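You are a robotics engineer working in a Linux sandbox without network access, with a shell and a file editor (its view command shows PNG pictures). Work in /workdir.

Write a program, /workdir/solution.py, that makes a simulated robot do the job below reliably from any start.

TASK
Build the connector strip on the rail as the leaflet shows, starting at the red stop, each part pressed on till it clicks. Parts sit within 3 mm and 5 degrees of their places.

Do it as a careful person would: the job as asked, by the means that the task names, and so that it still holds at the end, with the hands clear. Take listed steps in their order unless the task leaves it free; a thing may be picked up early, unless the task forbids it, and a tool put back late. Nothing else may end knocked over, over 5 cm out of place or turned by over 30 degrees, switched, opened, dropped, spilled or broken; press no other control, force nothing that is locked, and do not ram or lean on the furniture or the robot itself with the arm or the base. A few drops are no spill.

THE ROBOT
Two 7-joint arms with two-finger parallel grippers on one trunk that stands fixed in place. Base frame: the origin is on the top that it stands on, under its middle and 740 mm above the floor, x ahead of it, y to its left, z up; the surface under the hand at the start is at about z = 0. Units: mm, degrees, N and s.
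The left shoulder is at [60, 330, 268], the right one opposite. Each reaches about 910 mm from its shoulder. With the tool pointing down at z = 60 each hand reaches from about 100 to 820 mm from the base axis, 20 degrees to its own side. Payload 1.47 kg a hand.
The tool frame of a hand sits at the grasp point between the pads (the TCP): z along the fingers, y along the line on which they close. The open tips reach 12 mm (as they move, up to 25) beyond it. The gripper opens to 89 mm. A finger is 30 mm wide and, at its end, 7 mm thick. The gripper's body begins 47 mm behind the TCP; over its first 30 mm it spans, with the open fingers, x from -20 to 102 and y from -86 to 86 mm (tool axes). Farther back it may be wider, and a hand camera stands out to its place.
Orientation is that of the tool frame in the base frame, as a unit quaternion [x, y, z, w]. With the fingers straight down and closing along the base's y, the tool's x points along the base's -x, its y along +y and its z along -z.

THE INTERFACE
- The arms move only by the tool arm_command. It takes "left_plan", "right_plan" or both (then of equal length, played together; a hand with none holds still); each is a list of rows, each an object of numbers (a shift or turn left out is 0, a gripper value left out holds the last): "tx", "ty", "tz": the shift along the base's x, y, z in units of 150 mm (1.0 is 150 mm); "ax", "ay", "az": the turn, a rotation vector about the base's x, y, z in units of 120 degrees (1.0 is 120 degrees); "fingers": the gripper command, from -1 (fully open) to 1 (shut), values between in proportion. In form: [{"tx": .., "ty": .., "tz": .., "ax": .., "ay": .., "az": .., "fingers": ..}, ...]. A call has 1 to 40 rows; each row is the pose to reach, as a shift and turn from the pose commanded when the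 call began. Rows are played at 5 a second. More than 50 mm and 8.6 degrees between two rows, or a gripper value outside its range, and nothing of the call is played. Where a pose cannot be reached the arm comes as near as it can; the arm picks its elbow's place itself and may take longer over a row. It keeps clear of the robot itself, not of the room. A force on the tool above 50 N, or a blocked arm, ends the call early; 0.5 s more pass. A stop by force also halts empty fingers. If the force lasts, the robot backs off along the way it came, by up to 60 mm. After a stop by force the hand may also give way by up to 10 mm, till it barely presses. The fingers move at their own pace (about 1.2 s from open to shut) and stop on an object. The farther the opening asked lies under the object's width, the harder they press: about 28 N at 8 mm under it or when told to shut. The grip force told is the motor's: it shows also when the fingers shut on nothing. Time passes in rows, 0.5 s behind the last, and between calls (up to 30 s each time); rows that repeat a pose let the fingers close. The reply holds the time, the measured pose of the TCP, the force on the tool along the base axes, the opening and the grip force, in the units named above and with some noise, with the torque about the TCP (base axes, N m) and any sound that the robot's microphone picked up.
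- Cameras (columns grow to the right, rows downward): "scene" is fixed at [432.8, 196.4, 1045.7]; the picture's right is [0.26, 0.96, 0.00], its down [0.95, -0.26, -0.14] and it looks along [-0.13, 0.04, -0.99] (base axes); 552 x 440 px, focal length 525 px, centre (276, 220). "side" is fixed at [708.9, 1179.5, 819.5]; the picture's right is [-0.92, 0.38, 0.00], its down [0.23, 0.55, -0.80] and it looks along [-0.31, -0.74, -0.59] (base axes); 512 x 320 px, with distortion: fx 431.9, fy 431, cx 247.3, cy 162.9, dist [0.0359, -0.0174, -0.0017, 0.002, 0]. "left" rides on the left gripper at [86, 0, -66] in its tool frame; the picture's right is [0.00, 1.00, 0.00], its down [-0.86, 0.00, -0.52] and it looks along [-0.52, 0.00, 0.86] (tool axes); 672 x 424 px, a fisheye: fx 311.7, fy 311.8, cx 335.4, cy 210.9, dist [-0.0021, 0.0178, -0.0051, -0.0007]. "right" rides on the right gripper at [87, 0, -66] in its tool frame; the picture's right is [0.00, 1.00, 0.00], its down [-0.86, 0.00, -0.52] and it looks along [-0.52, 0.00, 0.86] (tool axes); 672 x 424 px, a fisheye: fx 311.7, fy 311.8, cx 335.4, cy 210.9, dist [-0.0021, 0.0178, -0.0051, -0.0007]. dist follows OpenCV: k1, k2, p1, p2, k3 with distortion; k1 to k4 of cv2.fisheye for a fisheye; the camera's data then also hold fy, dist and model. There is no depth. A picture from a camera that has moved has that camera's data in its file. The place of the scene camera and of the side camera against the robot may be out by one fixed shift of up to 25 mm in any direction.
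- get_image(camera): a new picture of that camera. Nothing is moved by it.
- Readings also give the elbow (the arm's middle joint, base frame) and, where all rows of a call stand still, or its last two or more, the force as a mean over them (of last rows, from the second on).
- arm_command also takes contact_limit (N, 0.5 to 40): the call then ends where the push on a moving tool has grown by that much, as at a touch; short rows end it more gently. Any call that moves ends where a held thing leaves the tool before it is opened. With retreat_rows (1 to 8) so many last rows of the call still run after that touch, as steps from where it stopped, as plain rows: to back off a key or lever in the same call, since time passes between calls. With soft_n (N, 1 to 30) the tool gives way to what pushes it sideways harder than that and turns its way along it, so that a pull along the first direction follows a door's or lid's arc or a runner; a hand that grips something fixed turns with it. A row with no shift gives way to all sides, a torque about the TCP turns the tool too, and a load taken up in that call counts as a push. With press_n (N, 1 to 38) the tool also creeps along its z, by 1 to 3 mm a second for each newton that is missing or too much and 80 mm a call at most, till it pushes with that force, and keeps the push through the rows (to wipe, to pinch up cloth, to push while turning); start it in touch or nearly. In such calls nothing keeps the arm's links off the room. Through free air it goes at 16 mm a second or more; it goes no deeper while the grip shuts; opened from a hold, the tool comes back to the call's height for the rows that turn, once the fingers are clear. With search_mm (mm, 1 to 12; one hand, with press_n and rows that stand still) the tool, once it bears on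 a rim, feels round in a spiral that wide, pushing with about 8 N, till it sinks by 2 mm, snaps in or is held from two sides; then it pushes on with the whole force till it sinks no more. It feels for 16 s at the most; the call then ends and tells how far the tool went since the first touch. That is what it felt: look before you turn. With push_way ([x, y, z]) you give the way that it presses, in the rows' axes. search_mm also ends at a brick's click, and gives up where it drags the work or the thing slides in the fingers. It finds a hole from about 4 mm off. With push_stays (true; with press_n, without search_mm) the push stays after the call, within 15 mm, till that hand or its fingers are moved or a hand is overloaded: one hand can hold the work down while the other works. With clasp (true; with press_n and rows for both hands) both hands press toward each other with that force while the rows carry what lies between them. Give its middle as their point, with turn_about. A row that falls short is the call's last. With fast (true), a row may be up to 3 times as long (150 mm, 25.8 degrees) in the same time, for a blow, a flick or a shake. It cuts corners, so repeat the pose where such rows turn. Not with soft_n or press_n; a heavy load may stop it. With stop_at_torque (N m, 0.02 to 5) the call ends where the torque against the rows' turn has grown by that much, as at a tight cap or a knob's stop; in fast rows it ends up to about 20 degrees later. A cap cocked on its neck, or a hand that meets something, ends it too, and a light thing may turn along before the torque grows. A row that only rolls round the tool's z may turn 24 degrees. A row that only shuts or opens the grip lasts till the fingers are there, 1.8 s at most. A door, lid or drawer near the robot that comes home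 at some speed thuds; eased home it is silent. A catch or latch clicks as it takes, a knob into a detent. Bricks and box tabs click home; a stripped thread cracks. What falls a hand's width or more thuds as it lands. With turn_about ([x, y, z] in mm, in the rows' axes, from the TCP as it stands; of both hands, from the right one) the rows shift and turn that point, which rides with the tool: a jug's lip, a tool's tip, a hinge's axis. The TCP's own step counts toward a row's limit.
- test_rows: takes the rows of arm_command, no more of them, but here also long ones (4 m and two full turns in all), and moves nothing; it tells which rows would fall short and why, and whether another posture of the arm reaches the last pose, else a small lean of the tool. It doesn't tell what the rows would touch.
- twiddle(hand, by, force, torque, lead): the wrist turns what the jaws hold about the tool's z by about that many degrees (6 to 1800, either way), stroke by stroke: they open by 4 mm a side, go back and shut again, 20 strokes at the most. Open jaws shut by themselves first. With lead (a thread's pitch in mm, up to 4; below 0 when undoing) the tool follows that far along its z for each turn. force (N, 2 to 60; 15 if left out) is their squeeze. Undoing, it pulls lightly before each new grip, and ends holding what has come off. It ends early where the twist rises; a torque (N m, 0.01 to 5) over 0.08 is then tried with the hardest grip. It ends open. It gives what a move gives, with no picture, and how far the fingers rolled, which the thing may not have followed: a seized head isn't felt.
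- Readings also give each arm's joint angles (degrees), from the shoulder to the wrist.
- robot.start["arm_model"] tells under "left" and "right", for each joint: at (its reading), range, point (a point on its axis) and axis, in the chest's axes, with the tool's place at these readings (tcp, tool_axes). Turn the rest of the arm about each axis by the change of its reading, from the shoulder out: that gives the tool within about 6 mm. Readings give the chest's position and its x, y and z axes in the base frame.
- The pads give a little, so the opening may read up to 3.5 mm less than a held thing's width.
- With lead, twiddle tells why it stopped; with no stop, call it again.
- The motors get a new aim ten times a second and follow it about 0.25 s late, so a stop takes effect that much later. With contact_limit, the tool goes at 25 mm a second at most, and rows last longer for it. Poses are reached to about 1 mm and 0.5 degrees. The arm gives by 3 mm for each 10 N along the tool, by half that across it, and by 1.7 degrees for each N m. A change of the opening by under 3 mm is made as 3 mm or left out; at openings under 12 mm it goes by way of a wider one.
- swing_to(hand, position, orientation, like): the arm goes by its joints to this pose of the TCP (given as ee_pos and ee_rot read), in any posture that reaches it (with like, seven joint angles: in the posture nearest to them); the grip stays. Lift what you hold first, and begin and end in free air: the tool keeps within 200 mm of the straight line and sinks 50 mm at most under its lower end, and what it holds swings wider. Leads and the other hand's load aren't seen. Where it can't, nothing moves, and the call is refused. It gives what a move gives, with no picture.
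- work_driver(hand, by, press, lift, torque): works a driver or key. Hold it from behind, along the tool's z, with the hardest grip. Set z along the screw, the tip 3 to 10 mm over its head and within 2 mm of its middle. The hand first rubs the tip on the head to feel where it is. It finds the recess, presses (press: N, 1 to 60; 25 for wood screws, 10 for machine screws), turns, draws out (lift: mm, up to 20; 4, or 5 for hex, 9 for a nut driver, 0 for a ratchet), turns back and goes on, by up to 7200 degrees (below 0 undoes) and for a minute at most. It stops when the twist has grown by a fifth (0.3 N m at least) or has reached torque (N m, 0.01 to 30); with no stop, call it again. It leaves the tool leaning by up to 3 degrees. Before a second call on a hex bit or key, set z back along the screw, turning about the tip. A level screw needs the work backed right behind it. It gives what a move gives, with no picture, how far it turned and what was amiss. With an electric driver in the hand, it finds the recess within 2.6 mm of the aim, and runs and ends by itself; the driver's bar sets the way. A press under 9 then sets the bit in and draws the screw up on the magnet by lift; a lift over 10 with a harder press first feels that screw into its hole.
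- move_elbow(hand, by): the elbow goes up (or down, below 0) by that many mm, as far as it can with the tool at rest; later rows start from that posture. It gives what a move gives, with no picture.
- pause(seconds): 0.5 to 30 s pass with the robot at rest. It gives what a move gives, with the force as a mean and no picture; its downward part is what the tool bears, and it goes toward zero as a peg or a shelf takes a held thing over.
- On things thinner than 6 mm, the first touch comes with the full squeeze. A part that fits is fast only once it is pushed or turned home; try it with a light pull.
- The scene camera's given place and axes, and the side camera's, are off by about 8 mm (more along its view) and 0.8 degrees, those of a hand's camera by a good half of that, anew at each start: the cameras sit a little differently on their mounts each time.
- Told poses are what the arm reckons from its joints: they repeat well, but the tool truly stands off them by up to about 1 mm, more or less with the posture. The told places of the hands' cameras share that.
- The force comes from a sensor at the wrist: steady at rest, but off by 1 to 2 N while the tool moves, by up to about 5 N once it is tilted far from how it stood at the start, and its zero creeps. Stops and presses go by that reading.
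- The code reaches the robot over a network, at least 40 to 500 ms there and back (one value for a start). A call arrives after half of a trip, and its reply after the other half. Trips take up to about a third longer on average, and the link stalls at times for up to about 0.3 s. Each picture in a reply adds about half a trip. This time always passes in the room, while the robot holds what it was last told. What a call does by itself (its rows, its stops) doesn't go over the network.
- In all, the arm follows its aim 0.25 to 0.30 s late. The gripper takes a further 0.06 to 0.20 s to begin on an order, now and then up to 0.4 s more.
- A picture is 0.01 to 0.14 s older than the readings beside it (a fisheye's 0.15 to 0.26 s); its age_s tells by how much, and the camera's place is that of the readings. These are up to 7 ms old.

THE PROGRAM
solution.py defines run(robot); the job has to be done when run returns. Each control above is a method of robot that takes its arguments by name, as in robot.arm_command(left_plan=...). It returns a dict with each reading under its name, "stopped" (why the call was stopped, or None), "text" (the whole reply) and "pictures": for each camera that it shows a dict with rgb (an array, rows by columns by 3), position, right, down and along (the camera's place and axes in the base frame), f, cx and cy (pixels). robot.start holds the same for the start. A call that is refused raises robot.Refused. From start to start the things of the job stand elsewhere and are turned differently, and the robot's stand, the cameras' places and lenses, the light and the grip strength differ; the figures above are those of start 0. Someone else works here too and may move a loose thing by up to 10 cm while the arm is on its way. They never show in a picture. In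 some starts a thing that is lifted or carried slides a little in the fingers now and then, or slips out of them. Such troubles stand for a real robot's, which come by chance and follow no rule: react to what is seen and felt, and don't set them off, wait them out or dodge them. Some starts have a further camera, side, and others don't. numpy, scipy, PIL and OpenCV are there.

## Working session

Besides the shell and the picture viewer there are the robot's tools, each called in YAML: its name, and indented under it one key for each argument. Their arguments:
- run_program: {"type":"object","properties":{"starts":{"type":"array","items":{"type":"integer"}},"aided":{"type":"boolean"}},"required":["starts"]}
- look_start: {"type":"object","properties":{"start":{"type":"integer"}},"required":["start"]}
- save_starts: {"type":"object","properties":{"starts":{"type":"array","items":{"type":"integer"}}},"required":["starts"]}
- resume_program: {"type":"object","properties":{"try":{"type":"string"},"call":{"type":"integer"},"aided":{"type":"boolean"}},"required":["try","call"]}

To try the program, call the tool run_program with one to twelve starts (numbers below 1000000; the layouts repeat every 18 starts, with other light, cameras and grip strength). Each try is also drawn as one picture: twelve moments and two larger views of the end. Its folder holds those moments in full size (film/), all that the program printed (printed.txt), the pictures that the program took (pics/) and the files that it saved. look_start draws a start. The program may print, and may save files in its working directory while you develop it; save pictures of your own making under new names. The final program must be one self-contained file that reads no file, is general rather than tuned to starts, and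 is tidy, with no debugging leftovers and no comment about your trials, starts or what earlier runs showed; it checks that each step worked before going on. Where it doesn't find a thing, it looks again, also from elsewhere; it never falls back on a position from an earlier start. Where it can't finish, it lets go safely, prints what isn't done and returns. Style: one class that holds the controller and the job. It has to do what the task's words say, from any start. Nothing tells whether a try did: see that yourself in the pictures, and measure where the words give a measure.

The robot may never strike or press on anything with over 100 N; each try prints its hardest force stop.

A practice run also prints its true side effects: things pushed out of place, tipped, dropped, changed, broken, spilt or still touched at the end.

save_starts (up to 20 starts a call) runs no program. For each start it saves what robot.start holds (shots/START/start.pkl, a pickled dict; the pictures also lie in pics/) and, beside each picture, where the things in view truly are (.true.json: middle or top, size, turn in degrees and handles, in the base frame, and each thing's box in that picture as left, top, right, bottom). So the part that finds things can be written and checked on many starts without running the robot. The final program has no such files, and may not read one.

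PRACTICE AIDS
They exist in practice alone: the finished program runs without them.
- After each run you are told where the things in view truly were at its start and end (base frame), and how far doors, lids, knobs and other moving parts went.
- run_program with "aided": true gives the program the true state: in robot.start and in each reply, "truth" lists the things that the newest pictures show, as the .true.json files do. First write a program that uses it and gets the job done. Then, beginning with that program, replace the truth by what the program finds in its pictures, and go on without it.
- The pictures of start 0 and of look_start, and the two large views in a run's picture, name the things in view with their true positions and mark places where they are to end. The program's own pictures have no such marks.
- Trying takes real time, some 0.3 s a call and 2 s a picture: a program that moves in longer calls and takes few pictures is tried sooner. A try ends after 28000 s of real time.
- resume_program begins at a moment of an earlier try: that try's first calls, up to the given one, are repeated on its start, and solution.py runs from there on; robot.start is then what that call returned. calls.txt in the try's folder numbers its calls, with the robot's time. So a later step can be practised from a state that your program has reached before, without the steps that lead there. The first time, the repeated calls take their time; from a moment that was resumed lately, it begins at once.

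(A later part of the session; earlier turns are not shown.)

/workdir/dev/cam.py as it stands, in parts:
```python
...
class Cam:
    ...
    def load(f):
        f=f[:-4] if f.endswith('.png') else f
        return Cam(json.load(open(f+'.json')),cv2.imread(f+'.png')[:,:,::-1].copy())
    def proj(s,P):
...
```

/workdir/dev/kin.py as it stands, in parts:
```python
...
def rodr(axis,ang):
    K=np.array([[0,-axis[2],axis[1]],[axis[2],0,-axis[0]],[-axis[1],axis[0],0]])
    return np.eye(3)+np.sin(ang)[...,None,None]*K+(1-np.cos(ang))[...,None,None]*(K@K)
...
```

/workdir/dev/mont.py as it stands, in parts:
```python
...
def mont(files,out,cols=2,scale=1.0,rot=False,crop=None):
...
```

View /workdir/tmp/a.png

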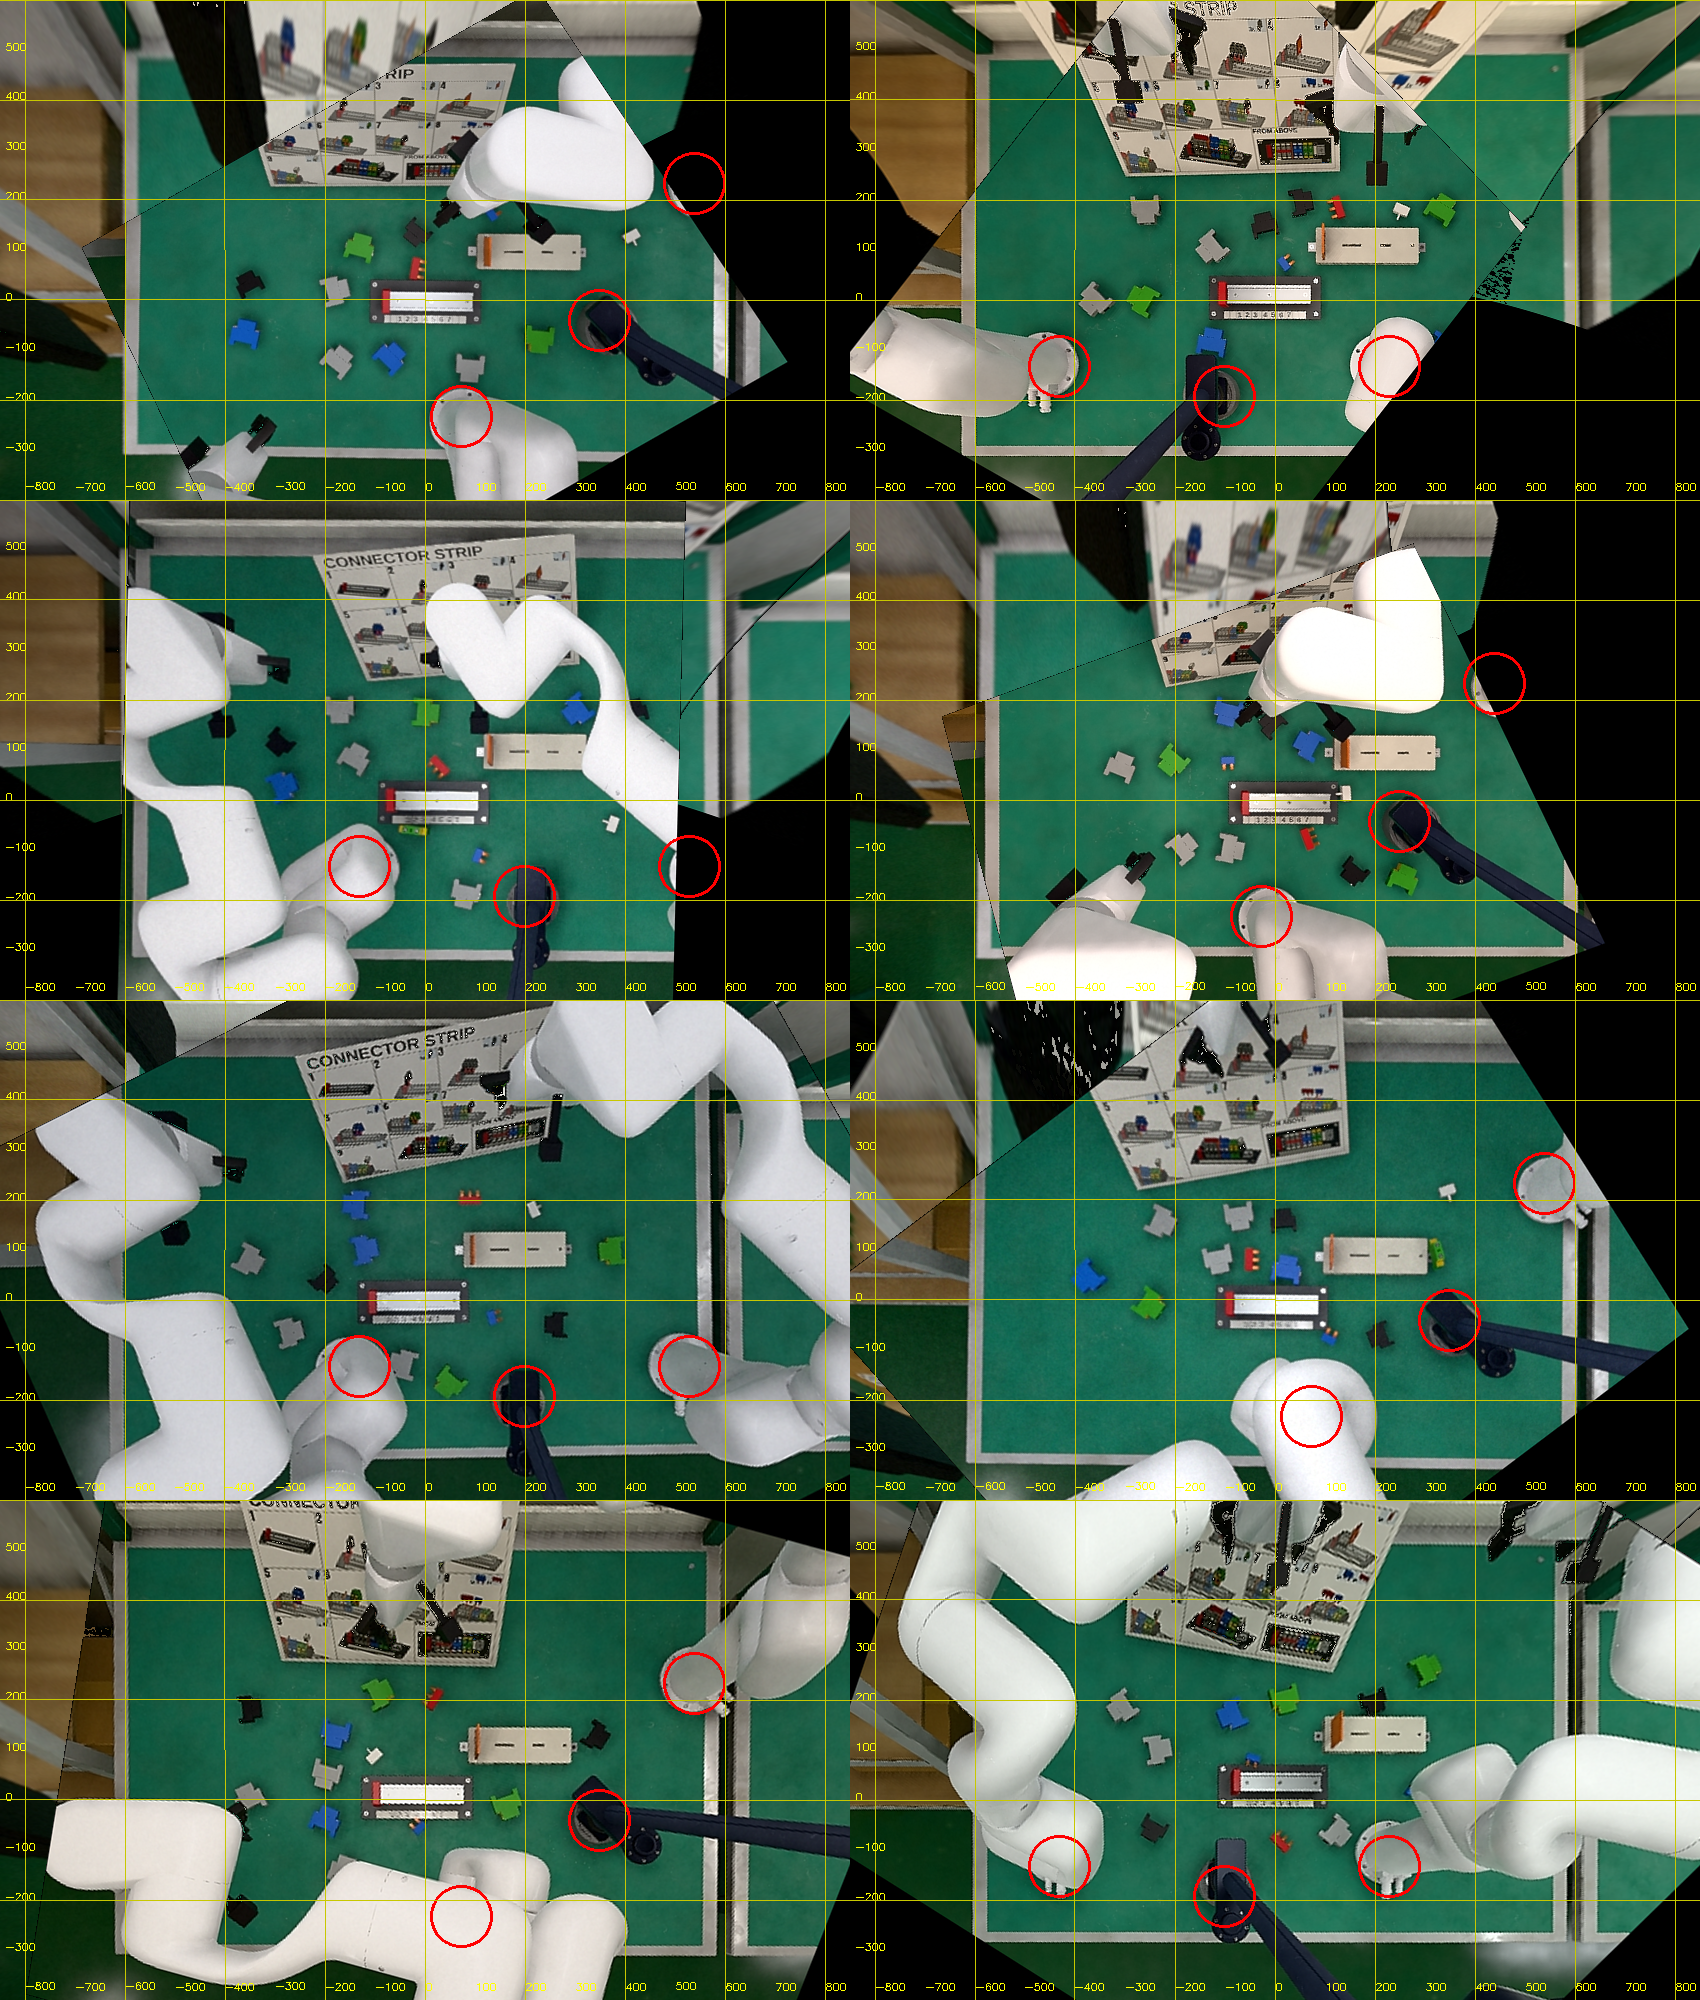

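```bash
cd /workdir; cat > tmp/ov.py <<'E'
import sys,pickle; sys.path[:0]=['dev','tmp']
from cam import *; from mont import *; from kin import *
# (link, x,y,z, r) in zero posture, relative to the shoulder
S=[(1,0,0,-90,52),(1,0,0,-40,52),(1,0,0,0,55),(2,0,70,0,58),(2,0,70,60,55),(2,0,45,110,55),(2,0,0,150,52),(3,0,0,200,50),(3,20,0,250,52),(3,52,0,293,52),
(4,52,-65,293,52),(4,20,-65,335,50),(4,-25,-45,385,48),(4,-25,0,420,46),(5,-25,0,470,44),(5,-25,30,520,40),(5,-25,58,570,36),(5,-25,62,635,42),(6,-25,0,635,44),(6,-65,0,635,42),(6,-101,0,640,44),(6,-101,0,690,44),(7,-101,0,735,42)]
G=[(0,-20,-115,38),(0,20,-115,38),(0,-25,-70,28),(0,25,-70,28),(86,0,-70,22),(60,0,-95,10)]
M=[(0,0,25,50),(0,0,70,40),(55,0,105,32),(0,0,105,32),(-70,0,100,45)]+[(-i*0.,0,110+i,26) for i in range(50,700,70)]
def spheres(a,q):
    R=np.eye(3);o=np.zeros(3);out=[]
    for j in range(7):
        p=R@a.P[j]+o;R=R@rodr(a.A[j],np.array(q[j]));o=p-R@a.P[j]
        out+=[(R@(a.P[0]+s[1:4])+o,s[4]) for s in S if s[0]==j+1]
    t=R@a.t+o;T=R@a.T
    return out+[(t+T@g[:3],g[3]) for g in G]
ims=[]
for i,c in((3,'side'),(10,'side'),(16,'side'),(17,'side'),(12,'scene'),(6,'scene')):
    s=pickle.load(open(f'shots/{i}/start.pkl','rb')); C=Cam(s['pictures'][c]); k=1.7
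    im=cv2.resize(C.rgb[:,:,::-1],None,fx=k,fy=k,interpolation=cv2.INTER_CUBIC)
    L=[(np.array(m[:3]),m[3]) for m in M]
    for h in('left','right'):
        a=Arm(s['arm_model'][h],np.array(s['chest position'])); L+=spheres(a,np.radians(s[h+'_joint angles']))
    for p,r in L:
        z=(p-C.p)@C.R[:,2]
        if z>50: cv2.circle(im,tuple((C.proj(p)*k).astype(int)),int(r*C.fx/z*k),(0,0,255),1)
    ims.append(im[:560])
mont(ims,'tmp/a.png',2)
E
python3 tmp/ov.py
```

```text
(no output)
```

View /workdir/tmp/a.png

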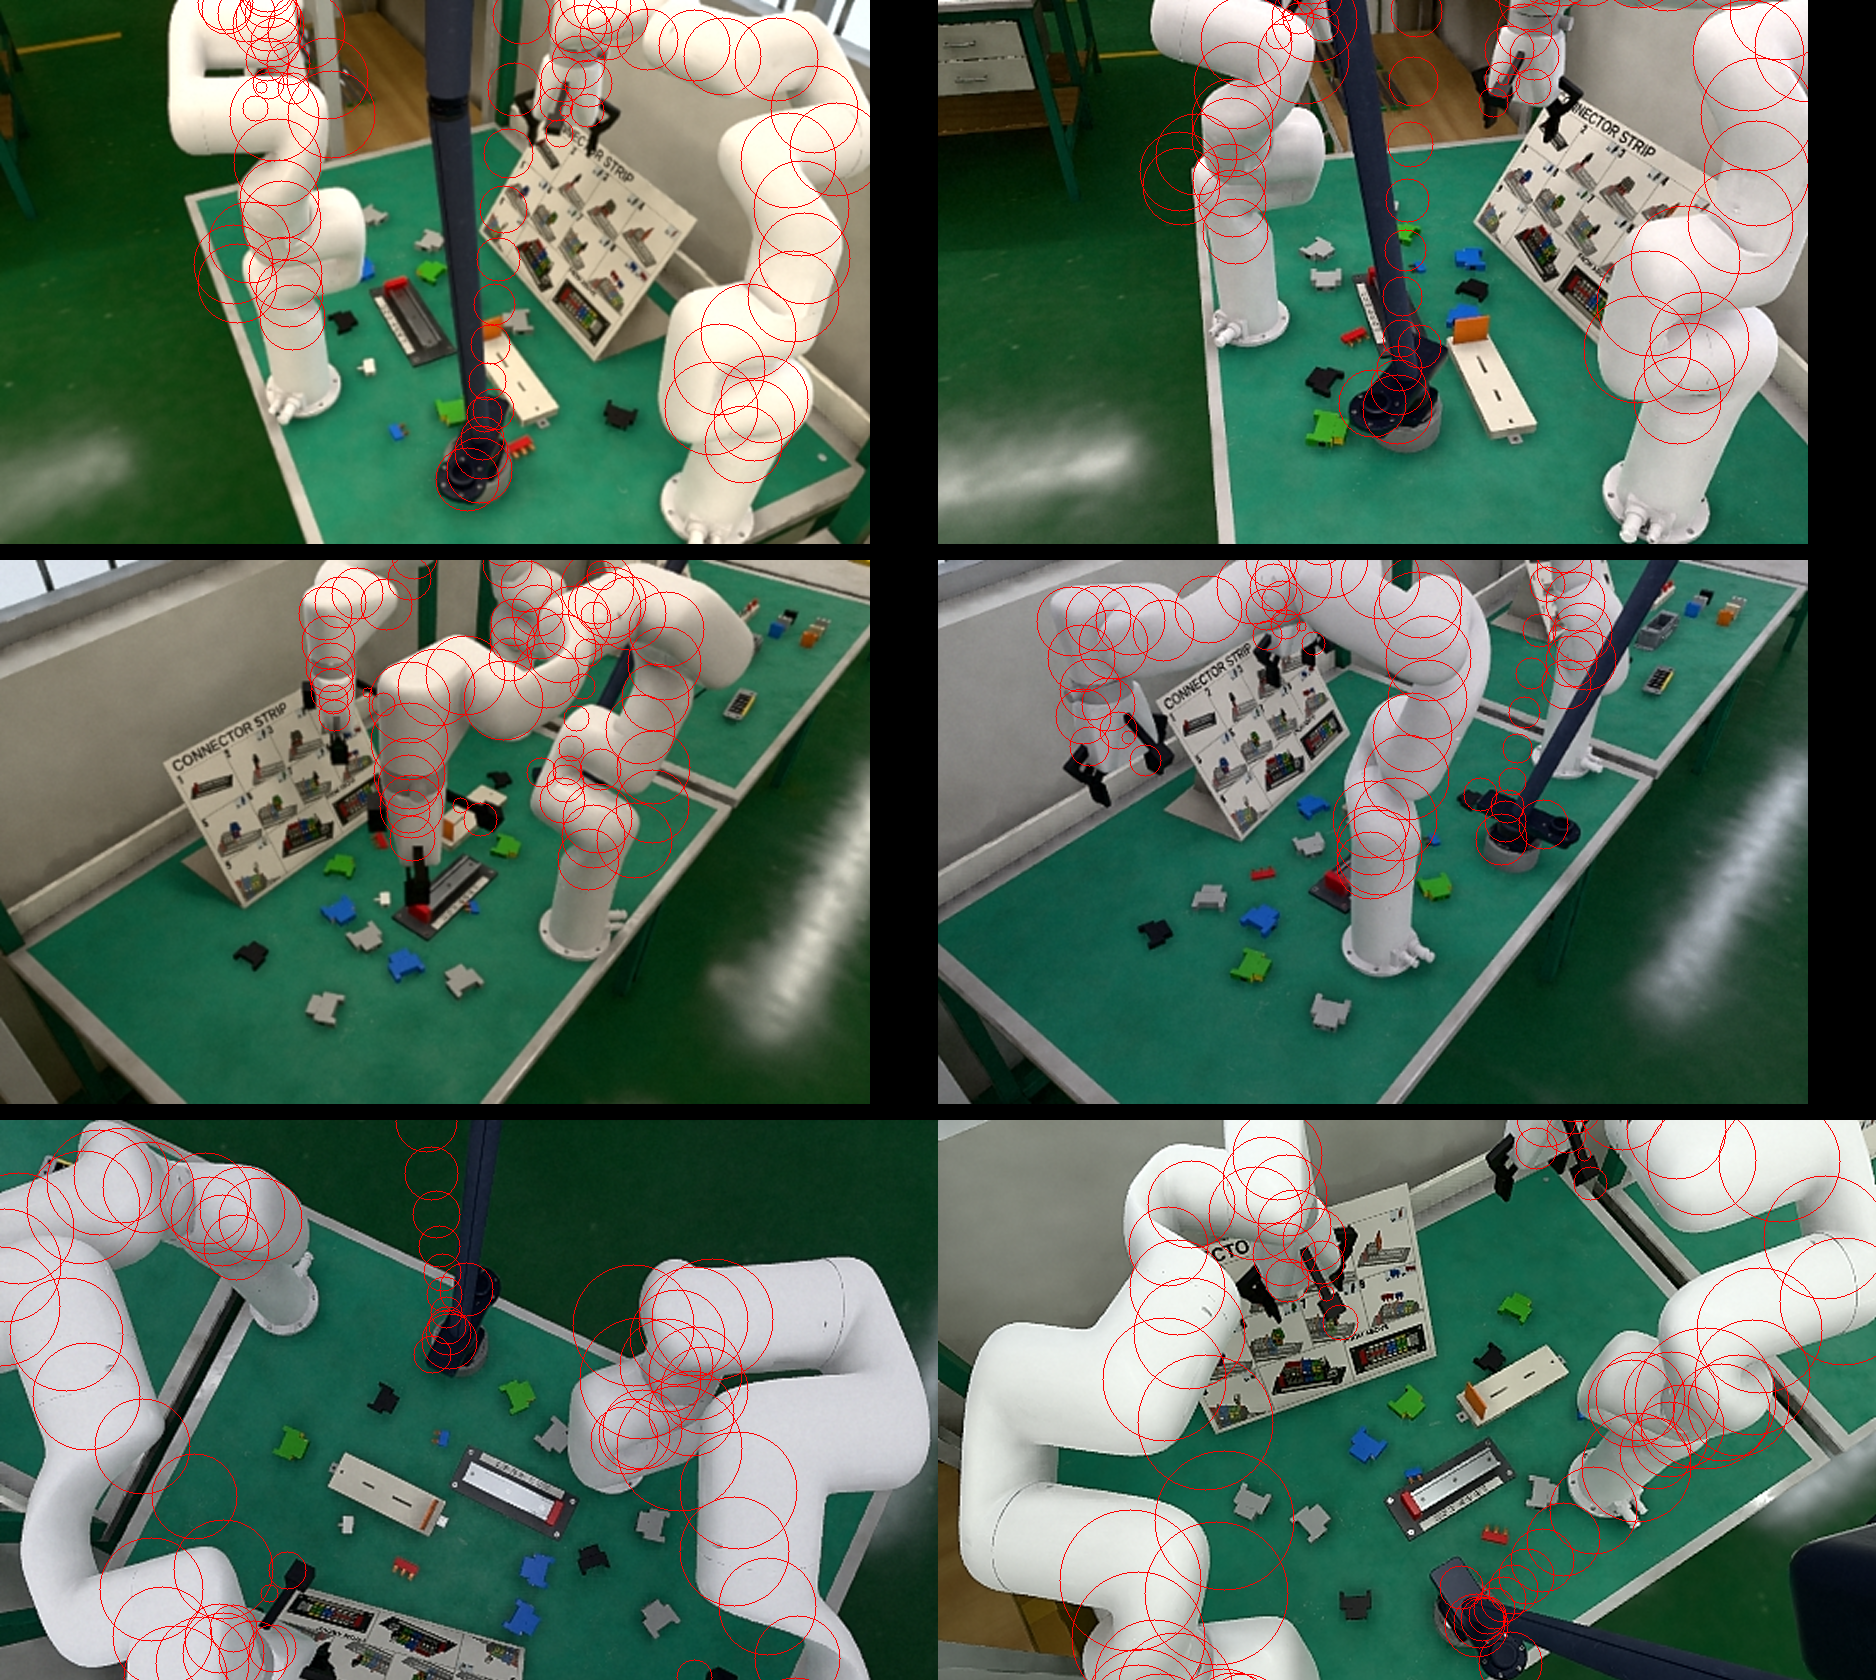

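```bash
cd /workdir; cat > tmp/carve.py <<'E'
import sys,pickle; sys.path[:0]=['dev','tmp']
from cam import *; from mont import *; from kin import *
from scipy.optimize import least_squares
import copy
views=[]
for i in range(18):
    s=pickle.load(open(f'shots/{i}/start.pkl','rb'))
    for c in('scene','side'):
        C=Cam(s['pictures'][c]); T=[t for t in json.load(open(f'shots/{i}/pics/000_{c}.true.json'))['things'] if t['name']!='leaflet' and 0<t['box'][0] and 0<t['box'][1] and t['box'][2]<C.rgb.shape[1] and t['box'][3]<C.rgb.shape[0]]
        if len(T)<5: continue
        P=np.array([t['centre'] for t in T]); U=np.array([[(t['box'][0]+t['box'][2])/2,(t['box'][1]+t['box'][3])/2] for t in T])
        def mk(x):
            d=copy.copy(C); d.p=C.p+x[:3]; d.R=C.R@Rot.from_rotvec(x[3:]/100).as_matrix(); return d
        r=least_squares(lambda x:np.r_[(mk(x).proj(P)-U).ravel()/.7,x[:3]/15,x[3:]/1],np.zeros(6),loss='soft_l1'); D=mk(r.x)
        hsv=cv2.cvtColor(cv2.GaussianBlur(C.rgb,(0,0),.8),cv2.COLOR_RGB2HSV)
        green=(hsv[...,0]>45)&(hsv[...,0]<100)&(hsv[...,1]>80)
        views.append((s,D,~green&(hsv[...,2]>70),~green&(hsv[...,2]<100)))
print(len(views))
def vote(pts,k):
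    n=np.zeros(len(pts[0][1]));m=n.copy()
    for v,P in pts:
        D=v[1];uv=D.proj(P).round().astype(int);H,W=v[2].shape
        ok=(uv[:,0]>=0)&(uv[:,0]<W)&(uv[:,1]>=0)&(uv[:,1]<H)&((P-D.p)@D.R[:,2]>50)
        n+=ok; u=uv[ok]; m[ok]+=~(v[2][u[:,1],u[:,0]]|v[3][u[:,1],u[:,0]]) if k==2 else ~v[3][u[:,1],u[:,0]]&~v[2][u[:,1],u[:,0]]
    return (n>=6)&(m<=np.floor(n*.05))
gx,gy,gz=np.arange(-200,160,8.),np.arange(-160,161,8.),np.arange(-264,900,8.)
V=np.stack(np.meshgrid(gx,gy,gz,indexing='ij'),-1)
occ=np.zeros(V.shape[:3],int)
for link,z0,z1 in((0,-270,-110),(1,-110,-50),(2,-50,190),(3,190,300),(4,300,450),(5,450,640),(6,640,735),(7,735,900)):
    sel=(V[...,2]>=z0)&(V[...,2]<z1); Q=V[sel]; pts=[]
    for v in views:
        s=v[0]
        for h in('left','right'):
            a=Arm(s['arm_model'][h],np.array(s['chest position'])); q=np.radians(s[h+'_joint angles']); R=np.eye(3);o=np.zeros(3)
            for j in range(link):
                p=R@a.P[j]+o;R=R@rodr(a.A[j],np.array(q[j]));o=p-R@a.P[j]
            pts.append((v,(Q*[1,1 if h=='right' or link==7 else -1,1]+a.P[0])@R.T+o))
    occ[sel]=vote(pts,2)
mx,my,mz=np.arange(-300,160,8.),np.arange(-160,161,8.),np.arange(4,900,8.)
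W=np.stack(np.meshgrid(mx,my,mz,indexing='ij'),-1); mo=vote([(v,W.reshape(-1,3)) for v in views],3).reshape(W.shape[:3])
def show(o,ax,a,z):
    im=(np.minimum(o.sum(ax),6)*40).astype('uint8').T[::-1]; im=cv2.cvtColor(cv2.resize(im,None,fx=8,fy=8,interpolation=0),cv2.COLOR_GRAY2BGR)
    for x in range(-300,200,50): c=int(x-a[0]+4); cv2.line(im,(c,0),(c,2000),(0,160,160),1); cv2.putText(im,str(x),(c-12,12),0,.35,(0,255,0))
    for y in range(-250,900,50): c=int(z[-1]-y+4); cv2.line(im,(0,c),(2000,c),(0,160,160),1); cv2.putText(im,str(y),(0,c),0,.35,(0,255,0))
    return im
mont([show(occ,1,gx,gz),show(occ,0,gy,gz),show(mo,1,mx,mz),show(mo,0,my,mz)],'tmp/a.png',4)
E
python3 tmp/carve.py
```

```text
Traceback (most recent call last):
  File "/workdir/tmp/carve.py", line 9, in <module>
    C=Cam(s['pictures'][c]); T=[t for t in json.load(open(f'shots/{i}/pics/000_{c}.true.json'))['things'] if t['name']!='leaflet' and 0<t['box'][0] and 0<t['box'][1] and t['box'][2]<C.rgb.shape[1] and t['box'][3]<C.rgb.shape[0]]
                                                                                                                                        ~^^^^^^^
KeyError: 'box'
```

View /workdir/tmp/a.png

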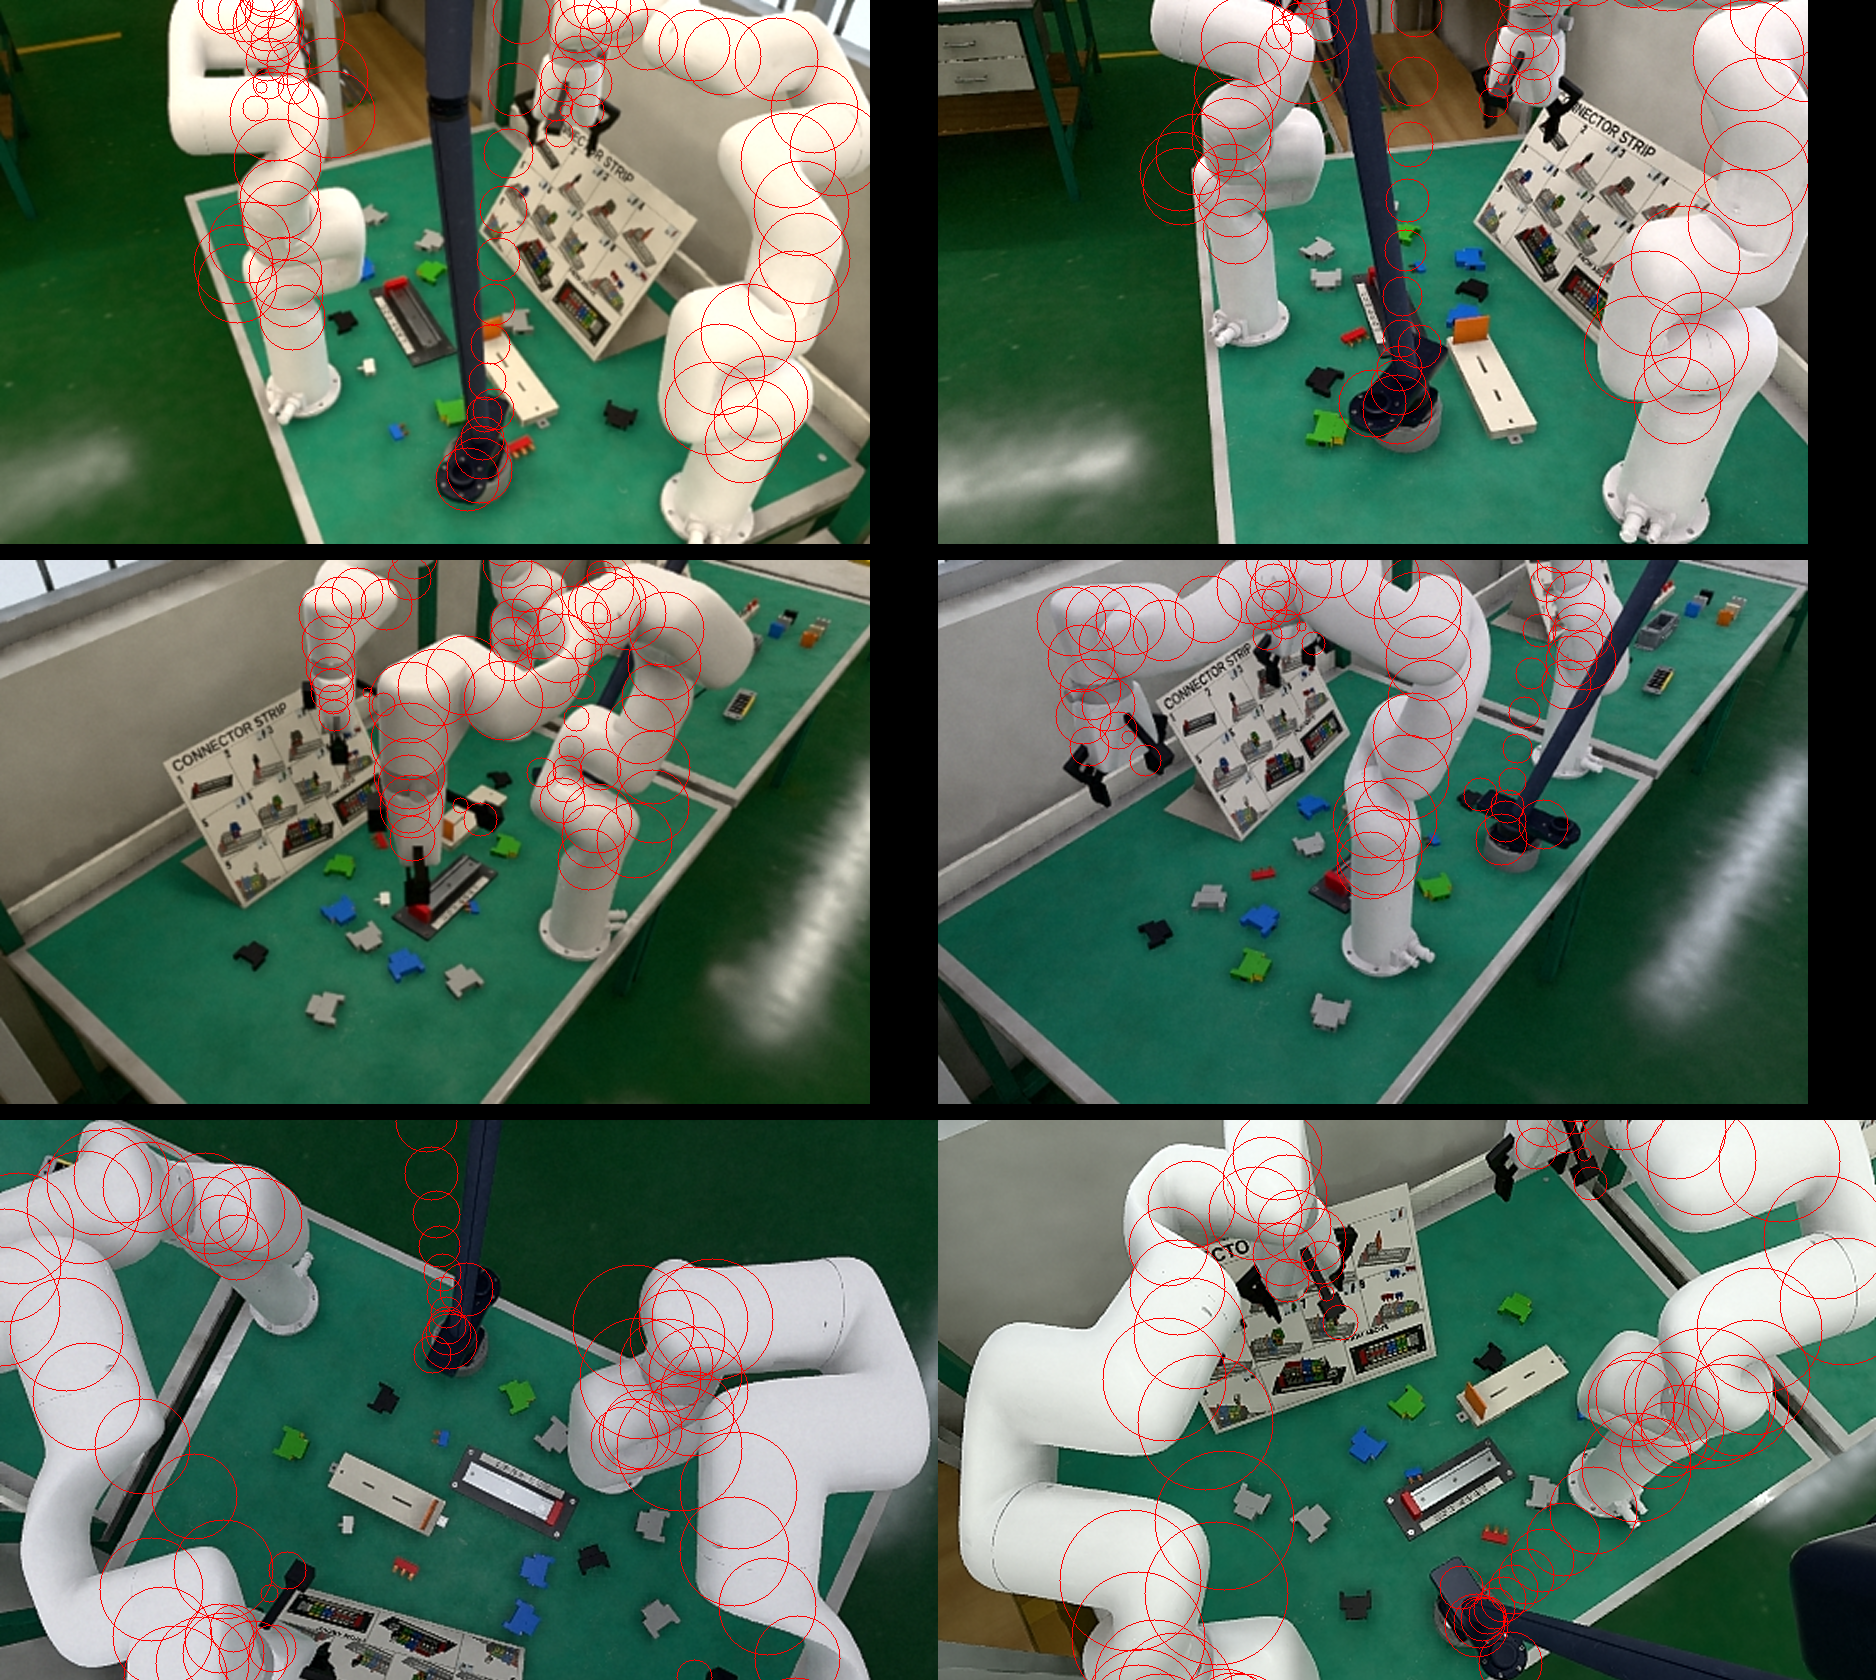

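```bash
cd /workdir; sed -i "s/if t\['name'\]!='leaflet' and 0/if t['name']!='leaflet' and 'box' in t and 0/" tmp/carve.py; rm tmp/a.png; python3 tmp/carve.py
```

```text
36/workdir/tmp/carve.py:22: RuntimeWarning: invalid value encountered in cast
  D=v[1];uv=D.proj(P).round().astype(int);H,W=v[2].shape
```

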